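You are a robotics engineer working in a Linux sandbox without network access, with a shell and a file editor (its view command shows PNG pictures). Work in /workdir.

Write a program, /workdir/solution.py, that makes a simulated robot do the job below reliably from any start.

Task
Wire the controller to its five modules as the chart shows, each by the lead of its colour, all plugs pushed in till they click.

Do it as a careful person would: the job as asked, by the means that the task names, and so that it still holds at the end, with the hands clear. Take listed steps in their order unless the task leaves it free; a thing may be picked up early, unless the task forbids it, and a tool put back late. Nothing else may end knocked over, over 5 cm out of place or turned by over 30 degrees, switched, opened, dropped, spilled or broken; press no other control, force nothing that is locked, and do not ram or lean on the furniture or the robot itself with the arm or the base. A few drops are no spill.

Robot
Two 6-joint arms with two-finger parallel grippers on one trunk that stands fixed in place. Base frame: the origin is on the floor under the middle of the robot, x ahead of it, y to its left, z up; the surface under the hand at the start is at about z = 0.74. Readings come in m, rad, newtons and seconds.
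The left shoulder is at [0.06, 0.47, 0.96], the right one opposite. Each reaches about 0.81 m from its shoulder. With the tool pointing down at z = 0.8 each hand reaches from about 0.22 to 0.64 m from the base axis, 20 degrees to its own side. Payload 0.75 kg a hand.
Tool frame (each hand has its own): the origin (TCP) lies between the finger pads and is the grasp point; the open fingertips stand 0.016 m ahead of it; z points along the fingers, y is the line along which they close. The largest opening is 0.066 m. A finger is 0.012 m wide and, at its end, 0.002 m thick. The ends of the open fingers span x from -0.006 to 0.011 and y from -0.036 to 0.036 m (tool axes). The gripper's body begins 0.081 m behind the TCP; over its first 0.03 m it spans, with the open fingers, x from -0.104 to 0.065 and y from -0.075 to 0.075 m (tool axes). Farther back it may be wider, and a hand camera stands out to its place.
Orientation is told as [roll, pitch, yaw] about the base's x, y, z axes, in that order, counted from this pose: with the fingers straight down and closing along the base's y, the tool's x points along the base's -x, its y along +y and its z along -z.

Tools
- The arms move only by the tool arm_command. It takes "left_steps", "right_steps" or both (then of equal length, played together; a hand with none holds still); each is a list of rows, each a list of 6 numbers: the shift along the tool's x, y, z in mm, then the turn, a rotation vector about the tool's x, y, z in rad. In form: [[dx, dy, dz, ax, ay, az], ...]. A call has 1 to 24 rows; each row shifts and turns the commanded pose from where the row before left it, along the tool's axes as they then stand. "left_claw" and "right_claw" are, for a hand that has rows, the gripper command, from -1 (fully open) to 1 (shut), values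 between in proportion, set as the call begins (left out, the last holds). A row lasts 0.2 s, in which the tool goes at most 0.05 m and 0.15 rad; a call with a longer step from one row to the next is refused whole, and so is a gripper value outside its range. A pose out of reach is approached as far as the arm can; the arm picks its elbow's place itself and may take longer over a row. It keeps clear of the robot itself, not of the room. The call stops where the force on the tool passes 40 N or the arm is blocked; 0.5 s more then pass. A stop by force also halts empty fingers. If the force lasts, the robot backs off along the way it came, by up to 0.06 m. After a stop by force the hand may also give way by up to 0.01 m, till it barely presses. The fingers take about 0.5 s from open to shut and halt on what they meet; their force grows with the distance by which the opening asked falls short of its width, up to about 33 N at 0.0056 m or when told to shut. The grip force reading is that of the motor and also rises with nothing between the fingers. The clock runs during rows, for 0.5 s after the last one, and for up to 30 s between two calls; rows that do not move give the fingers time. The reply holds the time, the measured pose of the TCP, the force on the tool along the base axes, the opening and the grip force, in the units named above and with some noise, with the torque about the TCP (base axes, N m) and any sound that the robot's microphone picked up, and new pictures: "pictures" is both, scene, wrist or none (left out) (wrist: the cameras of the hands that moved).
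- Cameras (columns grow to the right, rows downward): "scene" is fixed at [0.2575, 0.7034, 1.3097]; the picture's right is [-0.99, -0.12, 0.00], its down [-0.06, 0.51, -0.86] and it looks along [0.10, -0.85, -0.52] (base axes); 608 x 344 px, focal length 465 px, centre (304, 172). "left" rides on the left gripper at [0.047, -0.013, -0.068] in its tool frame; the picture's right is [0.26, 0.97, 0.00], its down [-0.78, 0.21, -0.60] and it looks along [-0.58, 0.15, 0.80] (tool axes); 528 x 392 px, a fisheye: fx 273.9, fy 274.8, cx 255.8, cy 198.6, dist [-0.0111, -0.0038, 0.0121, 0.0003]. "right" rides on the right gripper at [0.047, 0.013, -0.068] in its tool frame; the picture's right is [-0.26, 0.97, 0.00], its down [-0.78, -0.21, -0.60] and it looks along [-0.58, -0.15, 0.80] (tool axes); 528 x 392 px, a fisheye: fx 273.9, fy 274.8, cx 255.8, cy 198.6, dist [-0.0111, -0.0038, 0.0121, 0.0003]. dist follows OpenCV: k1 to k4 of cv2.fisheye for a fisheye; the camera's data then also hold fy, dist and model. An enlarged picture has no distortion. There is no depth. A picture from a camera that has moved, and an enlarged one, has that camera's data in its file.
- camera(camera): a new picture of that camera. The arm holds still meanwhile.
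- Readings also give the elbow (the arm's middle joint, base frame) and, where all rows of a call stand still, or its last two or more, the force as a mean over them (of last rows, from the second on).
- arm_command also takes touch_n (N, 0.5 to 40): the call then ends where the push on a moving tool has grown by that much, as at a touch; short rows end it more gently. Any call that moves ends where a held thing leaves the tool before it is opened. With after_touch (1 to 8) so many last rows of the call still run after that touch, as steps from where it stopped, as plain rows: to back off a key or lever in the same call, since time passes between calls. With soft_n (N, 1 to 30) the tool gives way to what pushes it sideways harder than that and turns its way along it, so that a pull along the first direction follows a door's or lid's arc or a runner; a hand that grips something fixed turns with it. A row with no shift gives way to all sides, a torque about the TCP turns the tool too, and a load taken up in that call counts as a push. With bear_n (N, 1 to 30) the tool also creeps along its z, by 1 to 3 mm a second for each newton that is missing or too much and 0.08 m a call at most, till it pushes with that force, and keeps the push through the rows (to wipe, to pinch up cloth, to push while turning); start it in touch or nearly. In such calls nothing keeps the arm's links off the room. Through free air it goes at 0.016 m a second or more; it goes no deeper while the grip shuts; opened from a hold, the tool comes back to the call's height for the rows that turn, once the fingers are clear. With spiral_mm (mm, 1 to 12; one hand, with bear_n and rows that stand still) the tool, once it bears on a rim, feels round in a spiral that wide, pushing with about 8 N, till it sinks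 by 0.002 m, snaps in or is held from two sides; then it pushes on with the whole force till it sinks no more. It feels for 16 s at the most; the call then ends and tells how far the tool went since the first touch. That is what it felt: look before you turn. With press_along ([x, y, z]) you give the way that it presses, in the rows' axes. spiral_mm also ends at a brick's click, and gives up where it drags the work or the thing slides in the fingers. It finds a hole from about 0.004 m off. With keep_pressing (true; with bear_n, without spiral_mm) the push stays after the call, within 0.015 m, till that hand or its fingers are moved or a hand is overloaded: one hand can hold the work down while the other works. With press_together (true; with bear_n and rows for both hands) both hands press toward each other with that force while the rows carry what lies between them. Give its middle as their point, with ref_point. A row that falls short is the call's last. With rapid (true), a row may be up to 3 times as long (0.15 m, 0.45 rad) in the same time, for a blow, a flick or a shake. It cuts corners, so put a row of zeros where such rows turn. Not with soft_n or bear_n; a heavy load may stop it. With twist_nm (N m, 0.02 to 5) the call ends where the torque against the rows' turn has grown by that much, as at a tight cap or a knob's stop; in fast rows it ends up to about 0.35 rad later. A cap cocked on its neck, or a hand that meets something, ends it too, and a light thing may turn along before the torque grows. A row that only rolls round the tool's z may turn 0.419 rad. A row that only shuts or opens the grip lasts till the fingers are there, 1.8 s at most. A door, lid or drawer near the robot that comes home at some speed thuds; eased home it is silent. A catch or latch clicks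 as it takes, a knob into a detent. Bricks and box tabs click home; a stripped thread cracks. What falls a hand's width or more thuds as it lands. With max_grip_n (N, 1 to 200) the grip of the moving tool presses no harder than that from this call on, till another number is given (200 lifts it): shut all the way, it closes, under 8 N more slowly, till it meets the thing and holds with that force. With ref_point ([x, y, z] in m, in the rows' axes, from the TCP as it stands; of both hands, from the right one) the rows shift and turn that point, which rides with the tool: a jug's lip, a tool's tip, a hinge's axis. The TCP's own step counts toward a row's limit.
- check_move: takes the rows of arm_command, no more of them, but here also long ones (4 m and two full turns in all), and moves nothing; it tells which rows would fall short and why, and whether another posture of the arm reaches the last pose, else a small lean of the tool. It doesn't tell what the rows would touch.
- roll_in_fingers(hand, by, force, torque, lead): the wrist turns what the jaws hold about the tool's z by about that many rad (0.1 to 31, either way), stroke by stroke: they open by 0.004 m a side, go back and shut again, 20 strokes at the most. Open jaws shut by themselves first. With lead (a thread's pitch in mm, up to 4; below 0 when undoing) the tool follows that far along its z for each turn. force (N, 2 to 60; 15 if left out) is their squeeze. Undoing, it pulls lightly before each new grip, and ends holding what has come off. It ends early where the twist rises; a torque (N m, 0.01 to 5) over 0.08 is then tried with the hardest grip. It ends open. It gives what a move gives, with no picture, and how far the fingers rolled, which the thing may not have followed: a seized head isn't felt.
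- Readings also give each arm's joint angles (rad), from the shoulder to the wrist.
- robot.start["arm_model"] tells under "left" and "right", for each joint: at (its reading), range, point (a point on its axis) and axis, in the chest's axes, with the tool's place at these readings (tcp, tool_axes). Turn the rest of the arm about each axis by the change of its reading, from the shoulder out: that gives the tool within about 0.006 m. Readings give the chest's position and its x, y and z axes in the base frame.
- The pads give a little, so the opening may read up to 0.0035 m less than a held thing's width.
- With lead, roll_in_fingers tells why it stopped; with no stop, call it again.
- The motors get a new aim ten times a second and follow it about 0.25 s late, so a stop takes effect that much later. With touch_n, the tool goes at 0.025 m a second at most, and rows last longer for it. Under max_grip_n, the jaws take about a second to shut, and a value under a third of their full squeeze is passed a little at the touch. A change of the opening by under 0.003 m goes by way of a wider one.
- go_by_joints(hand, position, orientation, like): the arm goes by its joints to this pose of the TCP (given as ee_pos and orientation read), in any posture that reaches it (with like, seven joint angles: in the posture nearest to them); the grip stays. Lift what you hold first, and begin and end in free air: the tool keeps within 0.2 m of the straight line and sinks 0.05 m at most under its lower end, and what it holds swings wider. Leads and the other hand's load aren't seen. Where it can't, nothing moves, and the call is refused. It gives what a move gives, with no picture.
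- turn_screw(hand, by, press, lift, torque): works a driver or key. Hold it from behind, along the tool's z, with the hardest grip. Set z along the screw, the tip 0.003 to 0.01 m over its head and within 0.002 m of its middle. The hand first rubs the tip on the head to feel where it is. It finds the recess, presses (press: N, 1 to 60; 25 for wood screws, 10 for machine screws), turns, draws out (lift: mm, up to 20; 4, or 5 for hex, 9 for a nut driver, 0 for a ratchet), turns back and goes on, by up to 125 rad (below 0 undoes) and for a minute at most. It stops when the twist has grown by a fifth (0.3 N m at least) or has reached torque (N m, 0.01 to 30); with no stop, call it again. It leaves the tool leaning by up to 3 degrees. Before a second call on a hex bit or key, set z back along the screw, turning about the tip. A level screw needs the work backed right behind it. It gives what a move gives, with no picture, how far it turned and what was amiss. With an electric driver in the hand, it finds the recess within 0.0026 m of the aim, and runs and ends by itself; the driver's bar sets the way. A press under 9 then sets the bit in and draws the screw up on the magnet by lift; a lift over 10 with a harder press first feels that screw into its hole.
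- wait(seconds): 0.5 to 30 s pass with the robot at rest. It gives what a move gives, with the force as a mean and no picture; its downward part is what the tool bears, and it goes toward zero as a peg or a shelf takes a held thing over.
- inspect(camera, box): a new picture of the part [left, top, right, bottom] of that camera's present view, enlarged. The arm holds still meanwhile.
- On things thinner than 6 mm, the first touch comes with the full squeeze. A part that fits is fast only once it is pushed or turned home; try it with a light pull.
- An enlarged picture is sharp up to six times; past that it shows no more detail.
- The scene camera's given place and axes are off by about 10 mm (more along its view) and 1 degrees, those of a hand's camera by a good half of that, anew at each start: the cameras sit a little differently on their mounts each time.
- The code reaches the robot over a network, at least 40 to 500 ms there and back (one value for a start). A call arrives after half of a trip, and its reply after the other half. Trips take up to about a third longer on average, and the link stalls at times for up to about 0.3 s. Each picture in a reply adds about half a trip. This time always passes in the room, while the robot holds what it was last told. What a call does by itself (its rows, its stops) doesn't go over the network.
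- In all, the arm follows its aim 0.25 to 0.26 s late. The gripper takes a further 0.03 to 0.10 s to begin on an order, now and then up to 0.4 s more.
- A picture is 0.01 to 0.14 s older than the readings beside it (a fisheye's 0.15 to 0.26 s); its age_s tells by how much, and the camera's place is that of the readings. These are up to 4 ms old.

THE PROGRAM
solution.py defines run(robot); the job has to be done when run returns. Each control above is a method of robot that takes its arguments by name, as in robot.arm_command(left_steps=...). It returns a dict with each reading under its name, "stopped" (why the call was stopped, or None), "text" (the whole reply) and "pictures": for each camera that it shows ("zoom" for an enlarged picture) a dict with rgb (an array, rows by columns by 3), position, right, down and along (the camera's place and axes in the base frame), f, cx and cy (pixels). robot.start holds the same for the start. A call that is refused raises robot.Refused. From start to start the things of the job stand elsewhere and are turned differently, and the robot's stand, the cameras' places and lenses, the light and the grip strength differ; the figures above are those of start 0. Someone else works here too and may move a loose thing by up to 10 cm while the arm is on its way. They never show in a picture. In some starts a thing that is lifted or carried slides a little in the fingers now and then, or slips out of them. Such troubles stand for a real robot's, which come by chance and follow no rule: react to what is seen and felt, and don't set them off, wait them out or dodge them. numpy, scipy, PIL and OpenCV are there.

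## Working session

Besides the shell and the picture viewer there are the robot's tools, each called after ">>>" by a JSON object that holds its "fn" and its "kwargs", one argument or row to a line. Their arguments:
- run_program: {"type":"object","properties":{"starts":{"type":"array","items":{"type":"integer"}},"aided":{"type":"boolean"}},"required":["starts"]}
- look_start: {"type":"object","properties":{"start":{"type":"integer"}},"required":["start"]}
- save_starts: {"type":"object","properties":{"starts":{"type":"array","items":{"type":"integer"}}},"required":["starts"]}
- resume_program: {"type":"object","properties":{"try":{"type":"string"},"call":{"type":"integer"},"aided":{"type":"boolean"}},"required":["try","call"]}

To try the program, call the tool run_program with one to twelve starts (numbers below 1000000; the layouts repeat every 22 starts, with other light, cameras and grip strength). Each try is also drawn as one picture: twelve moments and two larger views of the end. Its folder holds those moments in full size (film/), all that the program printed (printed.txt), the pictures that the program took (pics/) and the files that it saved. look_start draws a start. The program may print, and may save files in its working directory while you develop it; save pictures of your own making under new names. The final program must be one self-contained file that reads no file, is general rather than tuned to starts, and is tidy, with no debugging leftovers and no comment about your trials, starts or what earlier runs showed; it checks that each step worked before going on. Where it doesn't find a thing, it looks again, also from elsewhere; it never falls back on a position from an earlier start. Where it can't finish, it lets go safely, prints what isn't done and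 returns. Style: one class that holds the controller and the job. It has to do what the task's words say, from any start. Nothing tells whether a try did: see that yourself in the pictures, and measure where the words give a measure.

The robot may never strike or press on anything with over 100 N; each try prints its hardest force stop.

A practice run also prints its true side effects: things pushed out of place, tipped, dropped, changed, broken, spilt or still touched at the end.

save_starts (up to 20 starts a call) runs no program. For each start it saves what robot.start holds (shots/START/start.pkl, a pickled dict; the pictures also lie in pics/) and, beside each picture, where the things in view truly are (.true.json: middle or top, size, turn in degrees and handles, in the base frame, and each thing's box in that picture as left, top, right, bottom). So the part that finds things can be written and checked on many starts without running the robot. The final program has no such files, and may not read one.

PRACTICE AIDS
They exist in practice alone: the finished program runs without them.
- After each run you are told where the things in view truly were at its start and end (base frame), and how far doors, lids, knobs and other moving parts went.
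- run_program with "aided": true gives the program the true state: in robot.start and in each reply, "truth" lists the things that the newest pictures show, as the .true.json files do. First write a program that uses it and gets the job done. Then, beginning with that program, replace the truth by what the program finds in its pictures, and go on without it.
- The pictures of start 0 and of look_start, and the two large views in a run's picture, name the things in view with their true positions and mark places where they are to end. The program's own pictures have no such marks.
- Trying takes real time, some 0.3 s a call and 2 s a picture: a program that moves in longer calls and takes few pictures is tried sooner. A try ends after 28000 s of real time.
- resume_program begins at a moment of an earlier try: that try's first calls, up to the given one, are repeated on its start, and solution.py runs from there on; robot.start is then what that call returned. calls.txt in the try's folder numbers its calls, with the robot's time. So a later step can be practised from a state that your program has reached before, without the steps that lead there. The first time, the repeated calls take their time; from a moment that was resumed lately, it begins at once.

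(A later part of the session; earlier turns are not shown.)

>>> {"fn": "run_program", "kwargs": {
  "starts": [2,8],
  "aided": true
}}

```text
start 2: the program ran to its end; ended at 280 s after 169 calls; force stops 0; side effects: none; picture: runs/019_start2/film.png
truly, at the start (base frame, m): green lead middle [0.264, 0.183, 0.743]; green plug middle [0.379, 0.187, 0.747], turned -102.0 degrees; green plug middle [0.368, 0.134, 0.747], turned -102.0 degrees; white lead middle [0.302, -0.094, 0.743]; white plug middle [0.386, -0.015, 0.747], turned -60.0 degrees; white plug middle [0.413, -0.063, 0.747], turned -60.0 degrees; black lead middle [0.38, -0.191, 0.743]; black plug middle [0.492, -0.165, 0.747], turned -91.0 degrees; black plug middle [0.492, -0.22, 0.747], turned -91.0 degrees; yellow lead middle [0.379, 0.315, 0.743]; yellow plug middle [0.492, 0.294, 0.747], turned -115.0 degrees; yellow plug middle [0.47, 0.244, 0.747], turned -115.0 degrees; red lead middle [0.345, 0.047, 0.743]; red plug middle [0.46, 0.059, 0.747], turned -98.0 degrees; red plug middle [0.452, 0.005, 0.747], turned -98.0 degrees; top cover middle [0.433, -0.305, 0.747], turned -90.0 degrees
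truly, at the end (base frame, m): green lead middle [0.266, 0.11, 0.744]; green plug middle [0.324, 0.174, 0.748], turned -92.0 degrees; green plug middle [0.412, 0.098, 0.748], turned -90.0 degrees; white lead middle [0.302, -0.094, 0.743]; white plug middle [0.386, -0.016, 0.747], turned -60.0 degrees; white plug middle [0.413, -0.063, 0.747], turned -60.0 degrees; black lead middle [0.274, -0.202, 0.743]; black plug middle [0.348, -0.156, 0.748], turned -90.0 degrees; black plug middle [0.411, -0.201, 0.748], turned -87.0 degrees; yellow lead middle [0.274, 0.301, 0.743]; yellow plug middle [0.413, 0.31, 0.748], turned -91.0 degrees; yellow plug middle [0.347, 0.258, 0.748], turned -85.0 degrees; red lead middle [0.345, 0.047, 0.743]; red plug middle [0.46, 0.059, 0.747], turned -98.0 degrees; red plug middle [0.452, 0.005, 0.747], turned -98.0 degrees; lamp core middle [0.343, -0.405, 0.752], turned -90.0 degrees

start 8: the program ran to its end; ended at 263 s after 173 calls; force stops 0; side effects: none; picture: runs/019_start8/film.png
truly, at the start (base frame, m): green lead middle [0.278, 0.063, 0.743]; green plug middle [0.391, 0.084, 0.747], turned -93.0 degrees; green plug middle [0.388, 0.03, 0.747], turned -93.0 degrees; white lead middle [0.317, -0.172, 0.743]; white plug middle [0.425, -0.132, 0.747], turned -84.0 degrees; white plug middle [0.431, -0.186, 0.747], turned -84.0 degrees; black lead middle [0.306, -0.27, 0.743]; black plug middle [0.421, -0.266, 0.747], turned -102.0 degrees; black plug middle [0.41, -0.319, 0.747], turned -102.0 degrees; yellow lead middle [0.287, 0.229, 0.743]; yellow plug middle [0.402, 0.222, 0.747], turned -107.0 degrees; yellow plug middle [0.386, 0.17, 0.747], turned -107.0 degrees; red lead middle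 [0.364, -0.05, 0.743]; red plug middle [0.47, -0.005, 0.747], turned -81.0 degrees; red plug middle [0.478, -0.058, 0.747], turned -81.0 degrees; top cover middle [0.433, -0.405, 0.747], turned -90.0 degrees
truly, at the end (base frame, m): green lead middle [0.271, 0.016, 0.743]; green plug middle [0.34, 0.075, 0.748], turned -93.0 degrees; green plug middle [0.411, -0.002, 0.747], turned -89.0 degrees; white lead middle [0.317, -0.172, 0.743]; white plug middle [0.425, -0.132, 0.747], turned -84.0 degrees; white plug middle [0.431, -0.186, 0.747], turned -84.0 degrees; black lead middle [0.268, -0.305, 0.743]; black plug middle [0.332, -0.255, 0.748], turned -91.0 degrees; black plug middle [0.409, -0.298, 0.747], turned -87.0 degrees; yellow lead middle [0.272, 0.208, 0.743]; yellow plug middle [0.412, 0.209, 0.747], turned -91.0 degrees; yellow plug middle [0.342, 0.166, 0.748], turned -85.0 degrees; red lead middle [0.364, -0.05, 0.743]; red plug middle [0.469, -0.005, 0.747], turned -77.0 degrees; red plug middle [0.478, -0.058, 0.747], turned -81.0 degrees; divider disc middle [0.348, -0.43, 0.747], turned -90.0 degrees
```

```bash
cd /workdir && for s in 2 8; do grep -E "\] (up|down|lay) held" runs/019_start$s/log.txt | sed -E 's/^\[[^]]*\] //; s/ +/ /g' | cut -c1-150; echo; done | head -75; python3 top.py 019_start2+019_start8 0:3 4 1.5
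```

```text
up held [-162.1 148.4 190.6] axis [0.97, -0.2, 0.15] far [-52.1 140.2 9.3] d [ 110. -8.2 -181.2] yaw -3.0 tilt 90
up held [-162.4 149.9 290.1] axis [0.94, -0.2, 0.28] far [-49.1 136.2 13.3] d [ 113.3 -13.7 -276.8] yaw 199.0 tilt 72
up held [-160.4 149.4 391.8] axis [0.89, -0.19, 0.41] far [-219.1 156.2 26.3] d [ -58.7 6.9 -365.5] yaw 167.0 tilt 6
up held [-160.4 147.7 472. ] axis [0.85, -0.18, 0.5] far [-218.1 160.2 90.3] d [ -57.7 12.5 -381.7] yaw 175.0 tilt 2
down held [-100.7 148.6 430.4] axis [0.88, -0.16, 0.45] far [-139.1 151.2 49.3] d [ -38.4 2.6 -381.1] yaw 178.0 tilt 6
down held [-99.4 148.3 401.5] axis [0.9, -0.16, 0.41] far [-147.1 151.2 25.3] d [ -47.7 3. -376.1] yaw 184.0 tilt 10
down held [-100.9 148. 369.2] axis [0.91, -0.16, 0.38] far [-152.1 156.2 23.3] d [ -51.2 8.2 -345.9] yaw 182.0 tilt 26
down held [-99.6 149.3 340.7] axis [0.92, -0.16, 0.35] far [-154.1 161.2 21.3] d [ -54.5 11.9 -319.3] yaw 180.0 tilt 39
lay held [-141.3 149.1 302.4] axis [0.94, -0.18, 0.29] far [-163.1 157.2 16.3] d [ -21.8 8.2 -286.1] yaw 205.0 tilt 57
lay held [-182. 157.9 251.6] axis [0.96, -0.2, 0.22] far [-167.1 155.2 11.3] d [ 14.8 -2.6 -240.2] yaw 218.0 tilt 80
lay held [-201.1 177.4 190.8] axis [0.97, -0.2, 0.16] far [-168.1 159.2 9.3] d [ 33. -18.1 -181.4] yaw 1.0 tilt 90
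lay held [-172.7 209.9 129.1] axis [0.99, -0.16, 0.06] far [-168.1 164.2 9.3] d [ 4.5 -45.6 -119.8] yaw 2.0 tilt 90
up held [-166.9 -221.3 185.7] axis [0.96, 0.26, 0.14] far [ -30.1 -238.2 9.2] d [ 136.8 -16.9 -176.5] yaw 176.0 tilt 90
up held [-163.9 -219. 291. ] axis [0.93, 0.25, 0.28] far [ -27.1 -233.2 13.2] d [ 136.8 -14.2 -277.8] yaw 164.0 tilt 72
up held [-163. -217.8 393.3] axis [0.88, 0.23, 0.41] far [-215.1 -233.2 26.2] d [ -52.1 -15.3 -367.1] yaw 194.0 tilt 6
up held [-161.9 -218.1 471.5] axis [0.84, 0.22, 0.5] far [-217.1 -237.2 89.2] d [ -55.2 -19. -382.3] yaw 186.0 tilt 2
down held [-100.9 -217.7 432.2] axis [0.87, 0.2, 0.46] far [-152.1 -225.2 51.2] d [ -51.1 -7.5 -381. ] yaw 183.0 tilt 4
down held [-101.2 -218.1 399.6] axis [0.89, 0.21, 0.4] far [-153.1 -224.2 25.2] d [ -51.9 -6.1 -374.5] yaw 177.0 tilt 10
down held [-102.2 -217.8 371.5] axis [0.9, 0.21, 0.37] far [-157.1 -229.2 24.2] d [ -54.9 -11.4 -347.3] yaw 178.0 tilt 24
down held [-102.4 -219.1 339.2] axis [0.92, 0.21, 0.34] far [-160.1 -235.2 21.2] d [ -57.7 -16. -318. ] yaw 180.0 tilt 38
lay held [-143. -218.7 300.8] axis [0.93, 0.24, 0.28] far [-169.1 -231.2 16.2] d [ -26.1 -12.5 -284.6] yaw 158.0 tilt 57
lay held [-183.9 -227.2 251.2] axis [0.94, 0.25, 0.21] far [-172.1 -230.2 12.2] d [ 11.8 -3. -239. ] yaw 125.0 tilt 76
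lay held [-204.6 -248.1 189. ] axis [0.96, 0.26, 0.14] far [-174.1 -233.2 9.2] d [ 30.5 14.9 -179.8] yaw 0.0 tilt 90
lay held [-174.2 -279. 127.8] axis [0.97, 0.23, 0.06] far [-174.1 -236.2 9.2] d [ 0.1 42.8 -118.6] yaw 0.0 tilt 90
up held [-163.1 79.7 188.2] axis [0.96, -0.24, 0.14] far [-132.9 107.1 9.9] d [ 30.2 27.4 -178.3] yaw -12.0 tilt 90
up held [-162. 80.2 288.4] axis [0.93, -0.23, 0.27] far [-125.9 108.1 16.9] d [ 36.1 27.9 -271.5] yaw 103.0 tilt 58
up held [-161.1 79.1 391.9] axis [0.89, -0.22, 0.4] far [-232.9 94.1 26.9] d [ -71.9 15. -365. ] yaw 159.0 tilt 4
up held [-160. 77.7 471.9] axis [0.84, -0.22, 0.5] far [-222.9 92.1 91.9] d [ -62.9 14.4 -380. ] yaw 161.0 tilt 1
down held [-99.8 77.6 430.9] axis [0.87, -0.19, 0.45] far [-145.9 94.1 51.9] d [ -46.1 16.5 -378.9] yaw 160.0 tilt 4
down held [-100.8 78.2 401.9] axis [0.89, -0.19, 0.41] far [-163.9 95.1 26.9] d [ -63.1 16.9 -374.9] yaw 161.0 tilt 2
down held [-100. 77.4 370.2] axis [0.91, -0.2, 0.37] far [-168.9 91.1 25.9] d [ -68.9 13.7 -344.3] yaw 161.0 tilt 18
down held [-100.8 77.5 340.7] axis [0.92, -0.19, 0.34] far [-172.9 86.1 22.9] d [ -72.1 8.6 -317.8] yaw 163.0 tilt 33
lay held [-141.4 77.1 301.8] axis [0.94, -0.22, 0.27] far [-183.9 92.1 16.9] d [ -42.5 15. -284.9] yaw 142.0 tilt 57
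lay held [-181.4 67.9 250.6] axis [0.95, -0.25, 0.21] far [-183.9 92.1 15.9] d [ -2.5 24.2 -234.6] yaw 87.0 tilt 59
lay held [-203.1 47.8 189.2] axis [0.95, -0.27, 0.14] far [-183.9 82.1 16.9] d [ 19.2 34.3 -172.3] yaw 25.0 tilt 58
lay held [-174.7 20.4 125.6] axis [0.96, -0.27, 0.05] far [-186.9 82.1 13.9] d [ -12.2 61.7 -111.7] yaw 6.0 tilt 70

up held [-164. 148.5 190. ] axis [0.96, -0.25, 0.15] far [-138.4 172.4 8.6] d [ 25.5 23.9 -181.4] yaw 4.0 tilt 90
up held [-161.8 148.5 290.3] axis [0.93, -0.24, 0.29] far [-131.4 169.4 15.6] d [ 30.4 20.9 -274.7] yaw 234.0 tilt 58
up held [-159.5 147. 394.7] axis [0.88, -0.23, 0.42] far [-224.4 160.4 24.6] d [ -65. 13.4 -370.1] yaw 160.0 tilt 10
up held [-157.9 149.6 473.1] axis [0.83, -0.22, 0.51] far [-212.4 165.4 90.6] d [ -54.6 15.8 -382.5] yaw 168.0 tilt 4
down held [-99.7 147.4 429.4] axis [0.87, -0.2, 0.46] far [-136.4 166.4 48.6] d [ -36.7 19. -380.7] yaw 169.0 tilt 7
down held [-100.4 147.7 398.1] axis [0.89, -0.2, 0.41] far [-155.4 167.4 25.6] d [ -55. 19.7 -372.4] yaw 178.0 tilt 6
down held [-100. 148.2 369.2] axis [0.9, -0.21, 0.38] far [-160.4 171.4 23.6] d [ -60.4 23.2 -345.6] yaw 178.0 tilt 20
down held [-100.5 147.4 338.5] axis [0.91, -0.21, 0.35] far [-163.4 177.4 20.6] d [ -62.9 30. -317.9] yaw 175.0 tilt 38
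lay held [-142.8 146.4 301.8] axis [0.93, -0.23, 0.29] far [-173.4 171.4 15.6] d [ -30.7 25. -286.2] yaw 209.0 tilt 57
lay held [-184.4 157.4 250.3] axis [0.94, -0.25, 0.22] far [-176.4 171.4 11.6] d [ 7.9 14. -238.6] yaw 235.0 tilt 75
lay held [-202.9 177.7 190.1] axis [0.95, -0.26, 0.15] far [-179.4 174.4 8.6] d [ 23.5 -3.3 -181.5] yaw 3.0 tilt 90
lay held [-171.9 208.6 126.6] axis [0.97, -0.22, 0.06] far [-179.4 180.4 8.6] d [ -7.5 -28.2 -118. ] yaw 5.0 tilt 90
up held [-164.5 -220.1 191.9] axis [0.97, 0.2, 0.16] far [ -91.5 -247.8 10.1] d [ 73. -27.7 -181.8] yaw -12.0 tilt 90
up held [-162.4 -220.4 293.2] axis [0.93, 0.2, 0.3] far [ -91.5 -242.8 10.1] d [ 70.9 -22.4 -283.1] yaw 179.0 tilt 89
up held [-162.2 -219.2 394.7] axis [0.89, 0.19, 0.42] far [-172.5 -231.8 26.1] d [ -10.3 -12.6 -368.6] yaw 169.0 tilt 19
up held [-162. -217.2 473.1] axis [0.84, 0.18, 0.51] far [-176.5 -227.8 90.1] d [ -14.5 -10.6 -383. ] yaw 193.0 tilt 8
down held [-101.7 -219.8 433.1] axis [0.87, 0.16, 0.47] far [-151.5 -226.8 52.1] d [ -49.7 -7. -381. ] yaw 192.0 tilt 4
down held [-102.1 -217.5 400.3] axis [0.89, 0.16, 0.42] far [-157.5 -229.8 27.1] d [ -55.4 -12.3 -373.2] yaw 192.0 tilt 5
down held [-101.5 -219.5 371.3] axis [0.91, 0.16, 0.39] far [-161.5 -234.8 25.1] d [ -59.9 -15.4 -346.2] yaw 193.0 tilt 21
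down held [-100.7 -220.2 341.2] axis [0.92, 0.17, 0.36] far [-164.5 -239.8 23.1] d [ -63.8 -19.6 -318.2] yaw 195.0 tilt 35
lay held [-140.3 -219.7 303.2] axis [0.94, 0.19, 0.3] far [-176.5 -234.8 17.1] d [ -36.1 -15.2 -286.1] yaw 153.0 tilt 57
lay held [-180. -227.2 252.1] axis [0.95, 0.21, 0.23] far [-176.5 -236.8 16.1] d [ 3.5 -9.6 -236. ] yaw 100.0 tilt 59
lay held [-202. -249.3 189.7] axis [0.96, 0.21, 0.17] far [-182.5 -239.8 10.1] d [ 19.6 9.4 -179.6] yaw -2.0 tilt 89
lay held [-174. -279.2 129.3] axis [0.98, 0.17, 0.07] far [-182.5 -245.8 10.1] d [ -8.5 33.4 -119.2] yaw -2.0 tilt 90
up held [-161.9 75.1 192.9] axis [0.95, -0.28, 0.15] far [-129.6 112.8 8.9] d [ 32.3 37.7 -184.1] yaw -5.0 tilt 90
up held [-162.9 78.1 291.8] axis [0.92, -0.27, 0.28] far [-123.6 115.8 15.9] d [ 39.3 37.7 -276. ] yaw 107.0 tilt 58
up held [-160.1 78.5 395.4] axis [0.88, -0.26, 0.41] far [-177.6 116.8 24.9] d [ -17.5 38.3 -370.5] yaw 153.0 tilt 18
up held [-157.9 76.5 473.1] axis [0.83, -0.24, 0.5] far [-179.6 110.8 91.9] d [ -21.7 34.3 -381.2] yaw 156.0 tilt 8
down held [-98.3 76.2 432.5] axis [0.86, -0.23, 0.46] far [-139.6 103.8 51.9] d [ -41.3 27.6 -380.7] yaw 159.0 tilt 5
down held [-98.9 77.6 403.2] axis [0.88, -0.23, 0.41] far [-154.6 106.8 25.9] d [ -55.7 29.2 -377.4] yaw 159.0 tilt 3
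down held [-99.6 77.7 366.6] axis [0.9, -0.23, 0.37] far [-162.6 104.8 23.9] d [ -63. 27.1 -342.8] yaw 160.0 tilt 22
down held [-101.1 77.4 337.5] axis [0.91, -0.24, 0.34] far [-167.6 102.8 21.9] d [ -66.5 25.4 -315.6] yaw 163.0 tilt 36
lay held [-143. 75.6 299.6] axis [0.92, -0.26, 0.28] far [-175.6 105.8 15.9] d [ -32.6 30.2 -283.7] yaw 142.0 tilt 57
lay held [-183. 66.2 248.7] axis [0.94, -0.29, 0.21] far [-179.6 103.8 12.9] d [ 3.4 37.6 -235.8] yaw 97.0 tilt 73
lay held [-202.9 47.7 187.6] axis [0.94, -0.3, 0.14] far [-177.6 93.8 13.9] d [ 25.3 46.1 -173.7] yaw 9.0 tilt 67
lay held [-175.1 17.6 124.7] axis [0.95, -0.3, 0.06] far [-179.6 94.8 11.9] d [ -4.5 77.2 -112.8] yaw 5.0 tilt 76
```

View /workdir/tmp/m.png

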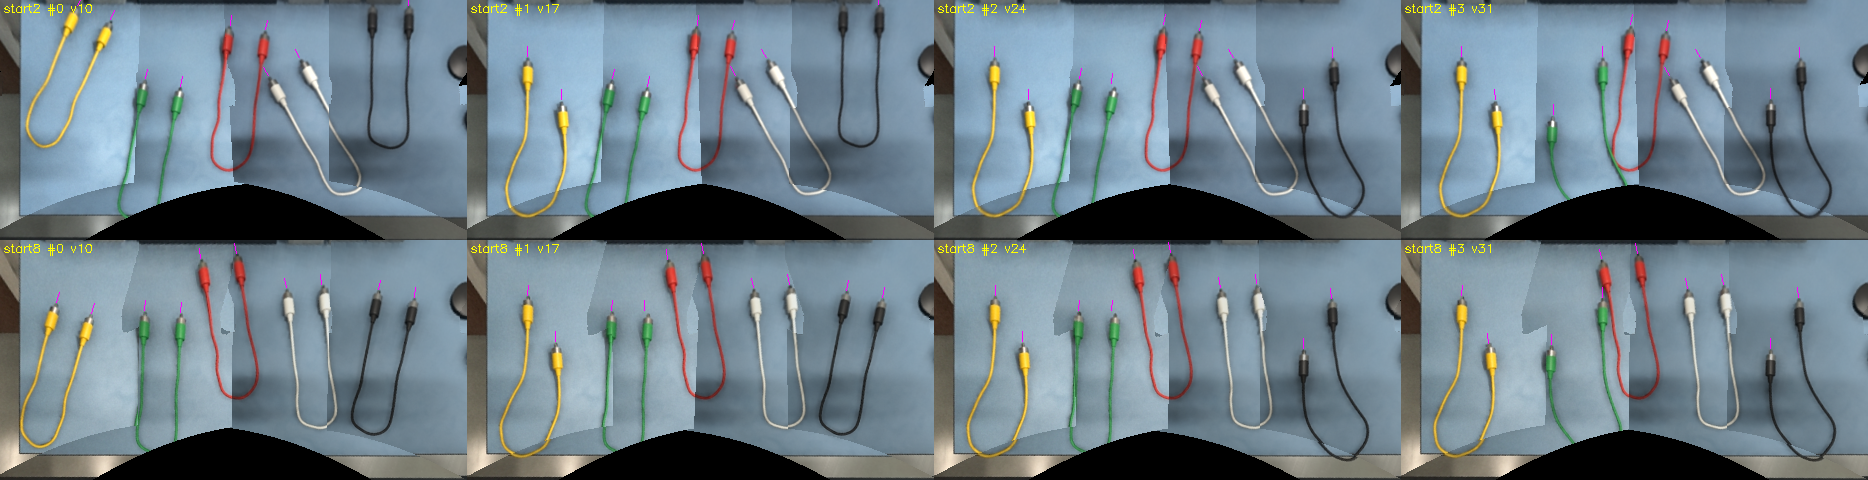

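```bash
cd /workdir && cat build.sh && wc -l src/*.py && cat src/a_head.py
```

```text
#!/bin/sh
cd /workdir
if [ "$1" = final ]; then cat src/a_head.py src/b_vision.py src/c_job.py > solution.py
else cat src/a_head.py src/b_vision.py src/c_job.py src/dev.py > solution.py; fi
cat src/a_head.py src/b_vision.py src/c_job.py > core.py
python3 -c "import solution"
  256 src/a_head.py
  360 src/b_vision.py
  563 src/c_job.py
  128 src/dev.py
 1307 total
"""Wires the controller to its five modules, one lead after the other.

Everything is measured with the wrist cameras, in the bench frame: its origin is
on the bench below socket OUT 1, x points into the modules' faces, y left, z up.
A plug's frame has its origin at the plug's middle and x toward the pin.
"""
import itertools
from collections import Counter
from types import SimpleNamespace as Record

import cv2
import numpy as np
from numpy.linalg import inv, norm
from scipy.spatial import ConvexHull
from scipy.spatial.transform import Rotation

MM = 0.001
X, Y, Z = np.eye(3)

# The wiring chart: each lead's right and left socket.
CHART = {"green": ("IN 2", "BUTTON"), "white": ("IN 1", "SENSOR"), "black": ("VALVE", "OUT 3"),
         "red": ("MOTOR", "OUT 2"), "yellow": ("LAMP", "OUT 1")}
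# Shapes of the parts. Sockets are given by their y in mm.
SOCKETS = {"BUTTON": 214.5, "SENSOR": 150, "IN 1": 80, "IN 2": 40, "OUT 1": 0,
           "OUT 2": -40, "OUT 3": -80, "VALVE": -148, "LAMP": -210, "MOTOR": -272}
SOCKET_HEIGHT = 40 * MM
PLUG_RADIUS = 7.5 * MM
PIN_TIP = 25 * MM * X
PIN_LENGTH = 10 * MM
PLUG_LINE = np.outer(np.linspace(-25, 25, 6), X * MM)
PAINT = {"green": (0.55, 1.15, 0.35), "white": (2.0, 1.6, 1.35), "black": (-1, -1, -1),
         "yellow": (2.1, 1.3, 0.25), "red": (1.9, 0.4, 0.3)}
GREY = np.ones(3) / 3

# The arms: joints in use, their stiffness (N m per rad), and the spread of their
# errors (six joint offsets, the tool's offset, the base's place in the bench frame).
JOINTS = [0, 1, 3, 4, 5, 6]
STIFFNESS = np.array([45, 260, 230, 80, 40, 10])
EASY_POSTURE = np.array([0.8, 0.5, 1.6, 0, 1.0, 0.8])
ERROR_GUESS = np.r_[np.zeros(9), -0.52, -0.05, -0.74]
ERROR_SPREAD = np.r_[0.015, 0.012, 0.014, 0.045, 0.03, 0.04, [0.003] * 3, 0.01, 0.2, 0.005]
FULL_OPENING = 0.066
FINGERS_DOWN = np.diag([-1.0, 1.0, -1.0])

STILL = [0] * 6
FAST, STEADY, SLOW = 45 * MM, 20 * MM, 4 * MM
CARRY_HEIGHT, HANGING_HEIGHT = 0.09, 0.54
HOVER = 0.038
GRIP_OPENING = 0.025
BODY, CONE = -3.5 * MM, -23 * MM
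TILTS = (20, 28, 16, 36, 8, 45, 0, -15, -30)
STATIONS = (0.19, 0.04, -0.11, -0.26)
# How far a plug may be from where it is expected (shifts and turns about its own axes).
ON_BENCH = (4 * MM, 4 * MM, 3 * MM, 1e-4, 0.02, 0.1)
IN_SOCKET = (4 * MM, 1 * MM, 1 * MM, 1e-4, 0.02, 0.02)
IN_HAND = (4 * MM, 1 * MM, 3 * MM, 1e-4, 0.08, 0.015)
HOVER_BOX = [135, 15, 385, 265]
GRIP_BOX = [150, 55, 390, 295]
# Cells of the top view of the bench.
CELL = 2 * MM
CELLS = np.stack(np.meshgrid(np.arange(-0.33, -0.004, CELL), np.arange(-0.36, 0.3, CELL), [0],
                             indexing="ij"), -1)[:, :, 0]
# Places and headings in which a plug may be laid down.
SPOT_X, SPOT_Y, SPOT_YAWS = (grid.ravel() for grid in np.meshgrid(
    np.arange(-0.24, -0.06, 0.01), np.arange(-0.3, 0.255, 0.01), np.radians(np.arange(-90, 91, 15))))
SPOTS, SPOT_AXES = np.c_[SPOT_X, SPOT_Y, 0 * SPOT_X], np.c_[np.cos(SPOT_YAWS), np.sin(SPOT_YAWS), 0 * SPOT_X]


# ---------------------------------------------------------------- geometry

def unit(v):
    return v / (norm(v, axis=-1, keepdims=True) + 1e-12)


def ramp(v, low, high):
    return np.clip((v - low) / (high - low), 0, 1)


def turn(vector):
    return cv2.Rodrigues(np.asarray(vector, float))[0]


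def turn_of(rotation):
    return Rotation.from_matrix(rotation).as_rotvec()


def pose(rotation, place):
    result = np.eye(4)
    result[:3, :3], result[:3, 3] = rotation, place
    return result


def apply(frame, points):
    return points @ frame[:3, :3].T + frame[:3, 3]


def shifted(frame, by):
    return pose(frame[:3, :3], frame[:3, 3] + by)


def nudged(frame, x):
    """The frame shifted by x[:3] and turned by x[3:], along its own axes."""
    return frame @ pose(turn(x[3:]), x[:3])


def swung(frame, x):
    """The frame shifted by x[:3] and turned about its origin by x[3:], along the outer axes."""
    return pose(turn(x[3:]) @ frame[:3, :3], frame[:3, 3] + x[:3])


def gap(frame, goal):
    """The x for which swung(frame, x) is the goal."""
    return np.r_[goal[:3, 3] - frame[:3, 3], turn_of(goal[:3, :3] @ frame[:3, :3].T)]


def tilted(degrees):
    """The tool's axes with the fingers tilted forward from straight down."""
    return turn(-np.radians(degrees) * Y) @ FINGERS_DOWN


def lying(x, y, yaw):
    return pose(turn(yaw * Z), [x, y, PLUG_RADIUS])


def levelled(frame):
    return pose(turn(np.arctan2(frame[1, 0], frame[0, 0]) * Z), frame[:3, 3])


def socket_place(name):
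    return np.array([0, SOCKETS[name] * MM, SOCKET_HEIGHT])


def at_socket(name, standoff, roll=0.0):
    """A plug in line with a socket, the tip of its pin that far from the face."""
    return pose(turn(roll * X), socket_place(name) - PIN_TIP - standoff * X)


def in_loop(colour, points, margin=0.012):
    """Whether any of the points lie within the margin of where this lead will hang when it is in."""
    right, left = (SOCKETS[name] * MM for name in CHART[colour])
    aside = abs(points[..., 1] - (left + right) / 2)
    behind = -points[..., 0] - 0.215 + 0.22 * (left - right)
    outside = np.max([aside - (left - right) / 2, behind, 0.77 * (aside - 0.02) + 0.64 * behind], 0)
    return np.any(outside < margin + 0.014 * ramp(points[..., 0], -0.07, -0.04), -1)


def grip_frame(tilt, along=BODY):
    """The plug in the tool's frame, with the fingertips at that place along it and a little below its axis."""
    return inv(pose(tilted(tilt), np.array([along, 0, -3.8 * MM]) - tilted(tilt) @ [3 * MM, 0, 16 * MM]))


def hand_is_clear(tool, sockets):
    """Whether the open hand keeps off the robot's stand, the modules, the chart and the plugs in these sockets."""
    w = GRIP_OPENING / 2 / MM
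    half = np.array([(-2, w, 16), (8, w + 2, 16), (-13, w + 3, -14), (-4, w + 15, -14), (14, w + 15, -14),
                     (-19, w + 5, -32), (-10, w + 25, -32), (-26, w + 6, -50), (-15, w + 38, -50),
                     (20, w + 38, -50), (-30, 75, -81), (30, 75, -81), (-104, 25, -81), (70, 35, -60)])
    corners = apply(tool, np.stack([half, half * [1, -1, 1]], 1) * MM)
    x, y, z = corners.reshape(-1, 3).T
    modules = (abs(y + 0.03) < 0.285) & ((x > -0.003) & (z < 0.09) | (x > 0.01) & (z < 0.108) | (x > 0.072))
    if np.any(modules | (x < -0.348)):
        return False
    sides = ConvexHull(corners[:10].reshape(-1, 3)).equations
    plugs = np.reshape([socket_place(name) - out * MM * X for name in sockets for out in (5, 15, 25)], (-1, 3))
    return np.all((plugs @ sides[:, :3].T + sides[:, 3]).max(1) > PLUG_RADIUS + 2 * MM)


# ---------------------------------------------------------------- kinematics

def make_arm(name, model, chest):
    return Record(name=name, side=1 if name == "left" else -1, at=np.array(model["at"])[JOINTS],
                  limits=np.array(model["range"])[JOINTS], points=np.array(model["point"])[JOINTS] + chest,
                  axes=unit(np.array(model["axis"])[JOINTS]),
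                  tool=pose(Rotation.from_matrix(np.array(model["tool_axes"]).T).as_matrix(), model["tcp"] + chest),
                  errors=ERROR_GUESS.copy(), sightings=[], mount=nominal_mount(name), balance=np.ones(3),
                  opening=FULL_OPENING, resting=False, plug=None, held=None)


def forward(arm, q, errors=np.zeros(12)):
    """The tool's pose and Jacobian: as read in the base frame or, with the arm's errors, in the bench frame."""
    frame, points, axes = pose(np.eye(3), errors[9:]), [], []
    for point, axis, angle in zip(arm.points, arm.axes, q + errors[:6] - arm.at):
        points.append(apply(frame, point))
        axes.append(frame[:3, :3] @ axis)
        rotation = turn(axis * angle)
        frame = frame @ pose(rotation, point - rotation @ point)
    frame = frame @ arm.tool @ pose(np.eye(3), errors[6:9])
    return frame, np.vstack([np.cross(axes, frame[:3, 3] - points).T, np.transpose(axes)])


def inverse(arm, goal, q, errors=np.zeros(12)):
    """The joint angles near q that come closest to the goal, and what is left of the way."""
    for _ in range(40):
        frame, jacobian = forward(arm, q, errors)
        miss = gap(frame, goal)
        if norm(miss) < 2e-5:
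            break
        step = jacobian.T @ np.linalg.solve(jacobian @ jacobian.T + 1e-4 * np.eye(6), miss)
        q = q + step * min(1, 0.4 / abs(step).max())
    return q, norm(miss)


def posture(arm, goal, bend=0.65):
    """Joint angles for a tool pose in the bench frame; None near a limit or with elbow or wrist too straight."""
    q, miss = inverse(arm, goal, EASY_POSTURE, arm.errors)
    q[5] = (q[5] + np.pi) % (2 * np.pi) - np.pi
    within = np.all((q > arm.limits[:, 0] + 0.06) & (q < arm.limits[:, 1] - 0.06))
    return q if miss < 1e-3 and within and q[2] > bend and q[4] > 0.2 else None


def aloft(arm, place):
    """A tool pose at a high place, with the fingers turned and tilted outward as far as needed; or None."""
    outward = np.arctan2(*(place - arm.points[0] - arm.errors[9:])[1::-1])
    least = int(20 + 80 * max(place[2] - 0.1, 0))
    poses = (pose(turn(part * outward * Z) @ tilted(tilt), place)
             for part in (0.3, 0.6, 1) for tilt in range(least, least + 35, 8))
    return next((tool for tool in poses if posture(arm, tool, 0.4) is not None), None)


def overreach(arm, centres, axes, grip):
    """Roughly how far beyond the arm's reach plugs with these centres and axes lie."""
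    return norm((centres - 0.2 * grip[2, 0] * axes - arm.points[0] - arm.errors[9:])[:, :2], axis=1) - 0.57


def friction(arm, q):
    """How far each joint sags, and how far its command must lead beyond that for it to turn (rad)."""
    reach = norm((forward(arm, q)[0][:3, 3] - arm.points[0])[:2])
    return (np.array([0, -41.5 * reach, -8.5, -2, 0, 0]) / 1000,
            np.array([5.2, 25.5 * reach, 14 * reach, 2.8, 2.2, 5]) / 1000)


def rows_between(arm, start, end, pace=FAST):
    """Rows no longer than pace for a straight way between two postures, turning as the joints do."""
    first, last = forward(arm, start)[0], forward(arm, end)[0]
    for count in itertools.count(int(norm(gap(first, last)[:3]) / pace) + 1):
        frames = [pose(forward(arm, start + (end - start) * k)[0][:3, :3], first[:3, 3] * (1 - k) + last[:3, 3] * k)
                  for k in np.linspace(0, 1, count + 1)]
        steps = [inv(a) @ b for a, b in zip(frames, frames[1:])]
        rows = np.array([np.r_[step[:3, 3] / MM, turn_of(step[:3, :3])] for step in steps])
        if norm(rows[:, 3:], axis=1).max() < min(0.14, 15 * pace):
            return rows.tolist()


def estimate_errors(arm):
    """The arm's errors that best explain where its camera was seen to be."""
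    errors = arm.errors.copy()
    for _ in range(3):
        normal, right = np.diag(ERROR_SPREAD ** -2.0), (ERROR_GUESS - errors) / ERROR_SPREAD ** 2
        for q, camera, covariance in arm.sightings:
            tool, jacobian = forward(arm, q, errors)
            jacobian[:3] += np.cross(jacobian[3:].T, tool[:3, :3] @ arm.mount[:3, 3]).T
            jacobian = np.c_[jacobian, np.r_[np.c_[tool[:3, :3], np.eye(3)], np.zeros((3, 6))]]
            weighted = jacobian.T @ inv(covariance + np.diag([1 * MM] * 3 + [0.007] * 3) ** 2)
            normal, right = normal + weighted @ jacobian, right + weighted @ gap(tool @ arm.mount, camera)
        errors += np.linalg.solve(normal, right)
    return errors
```

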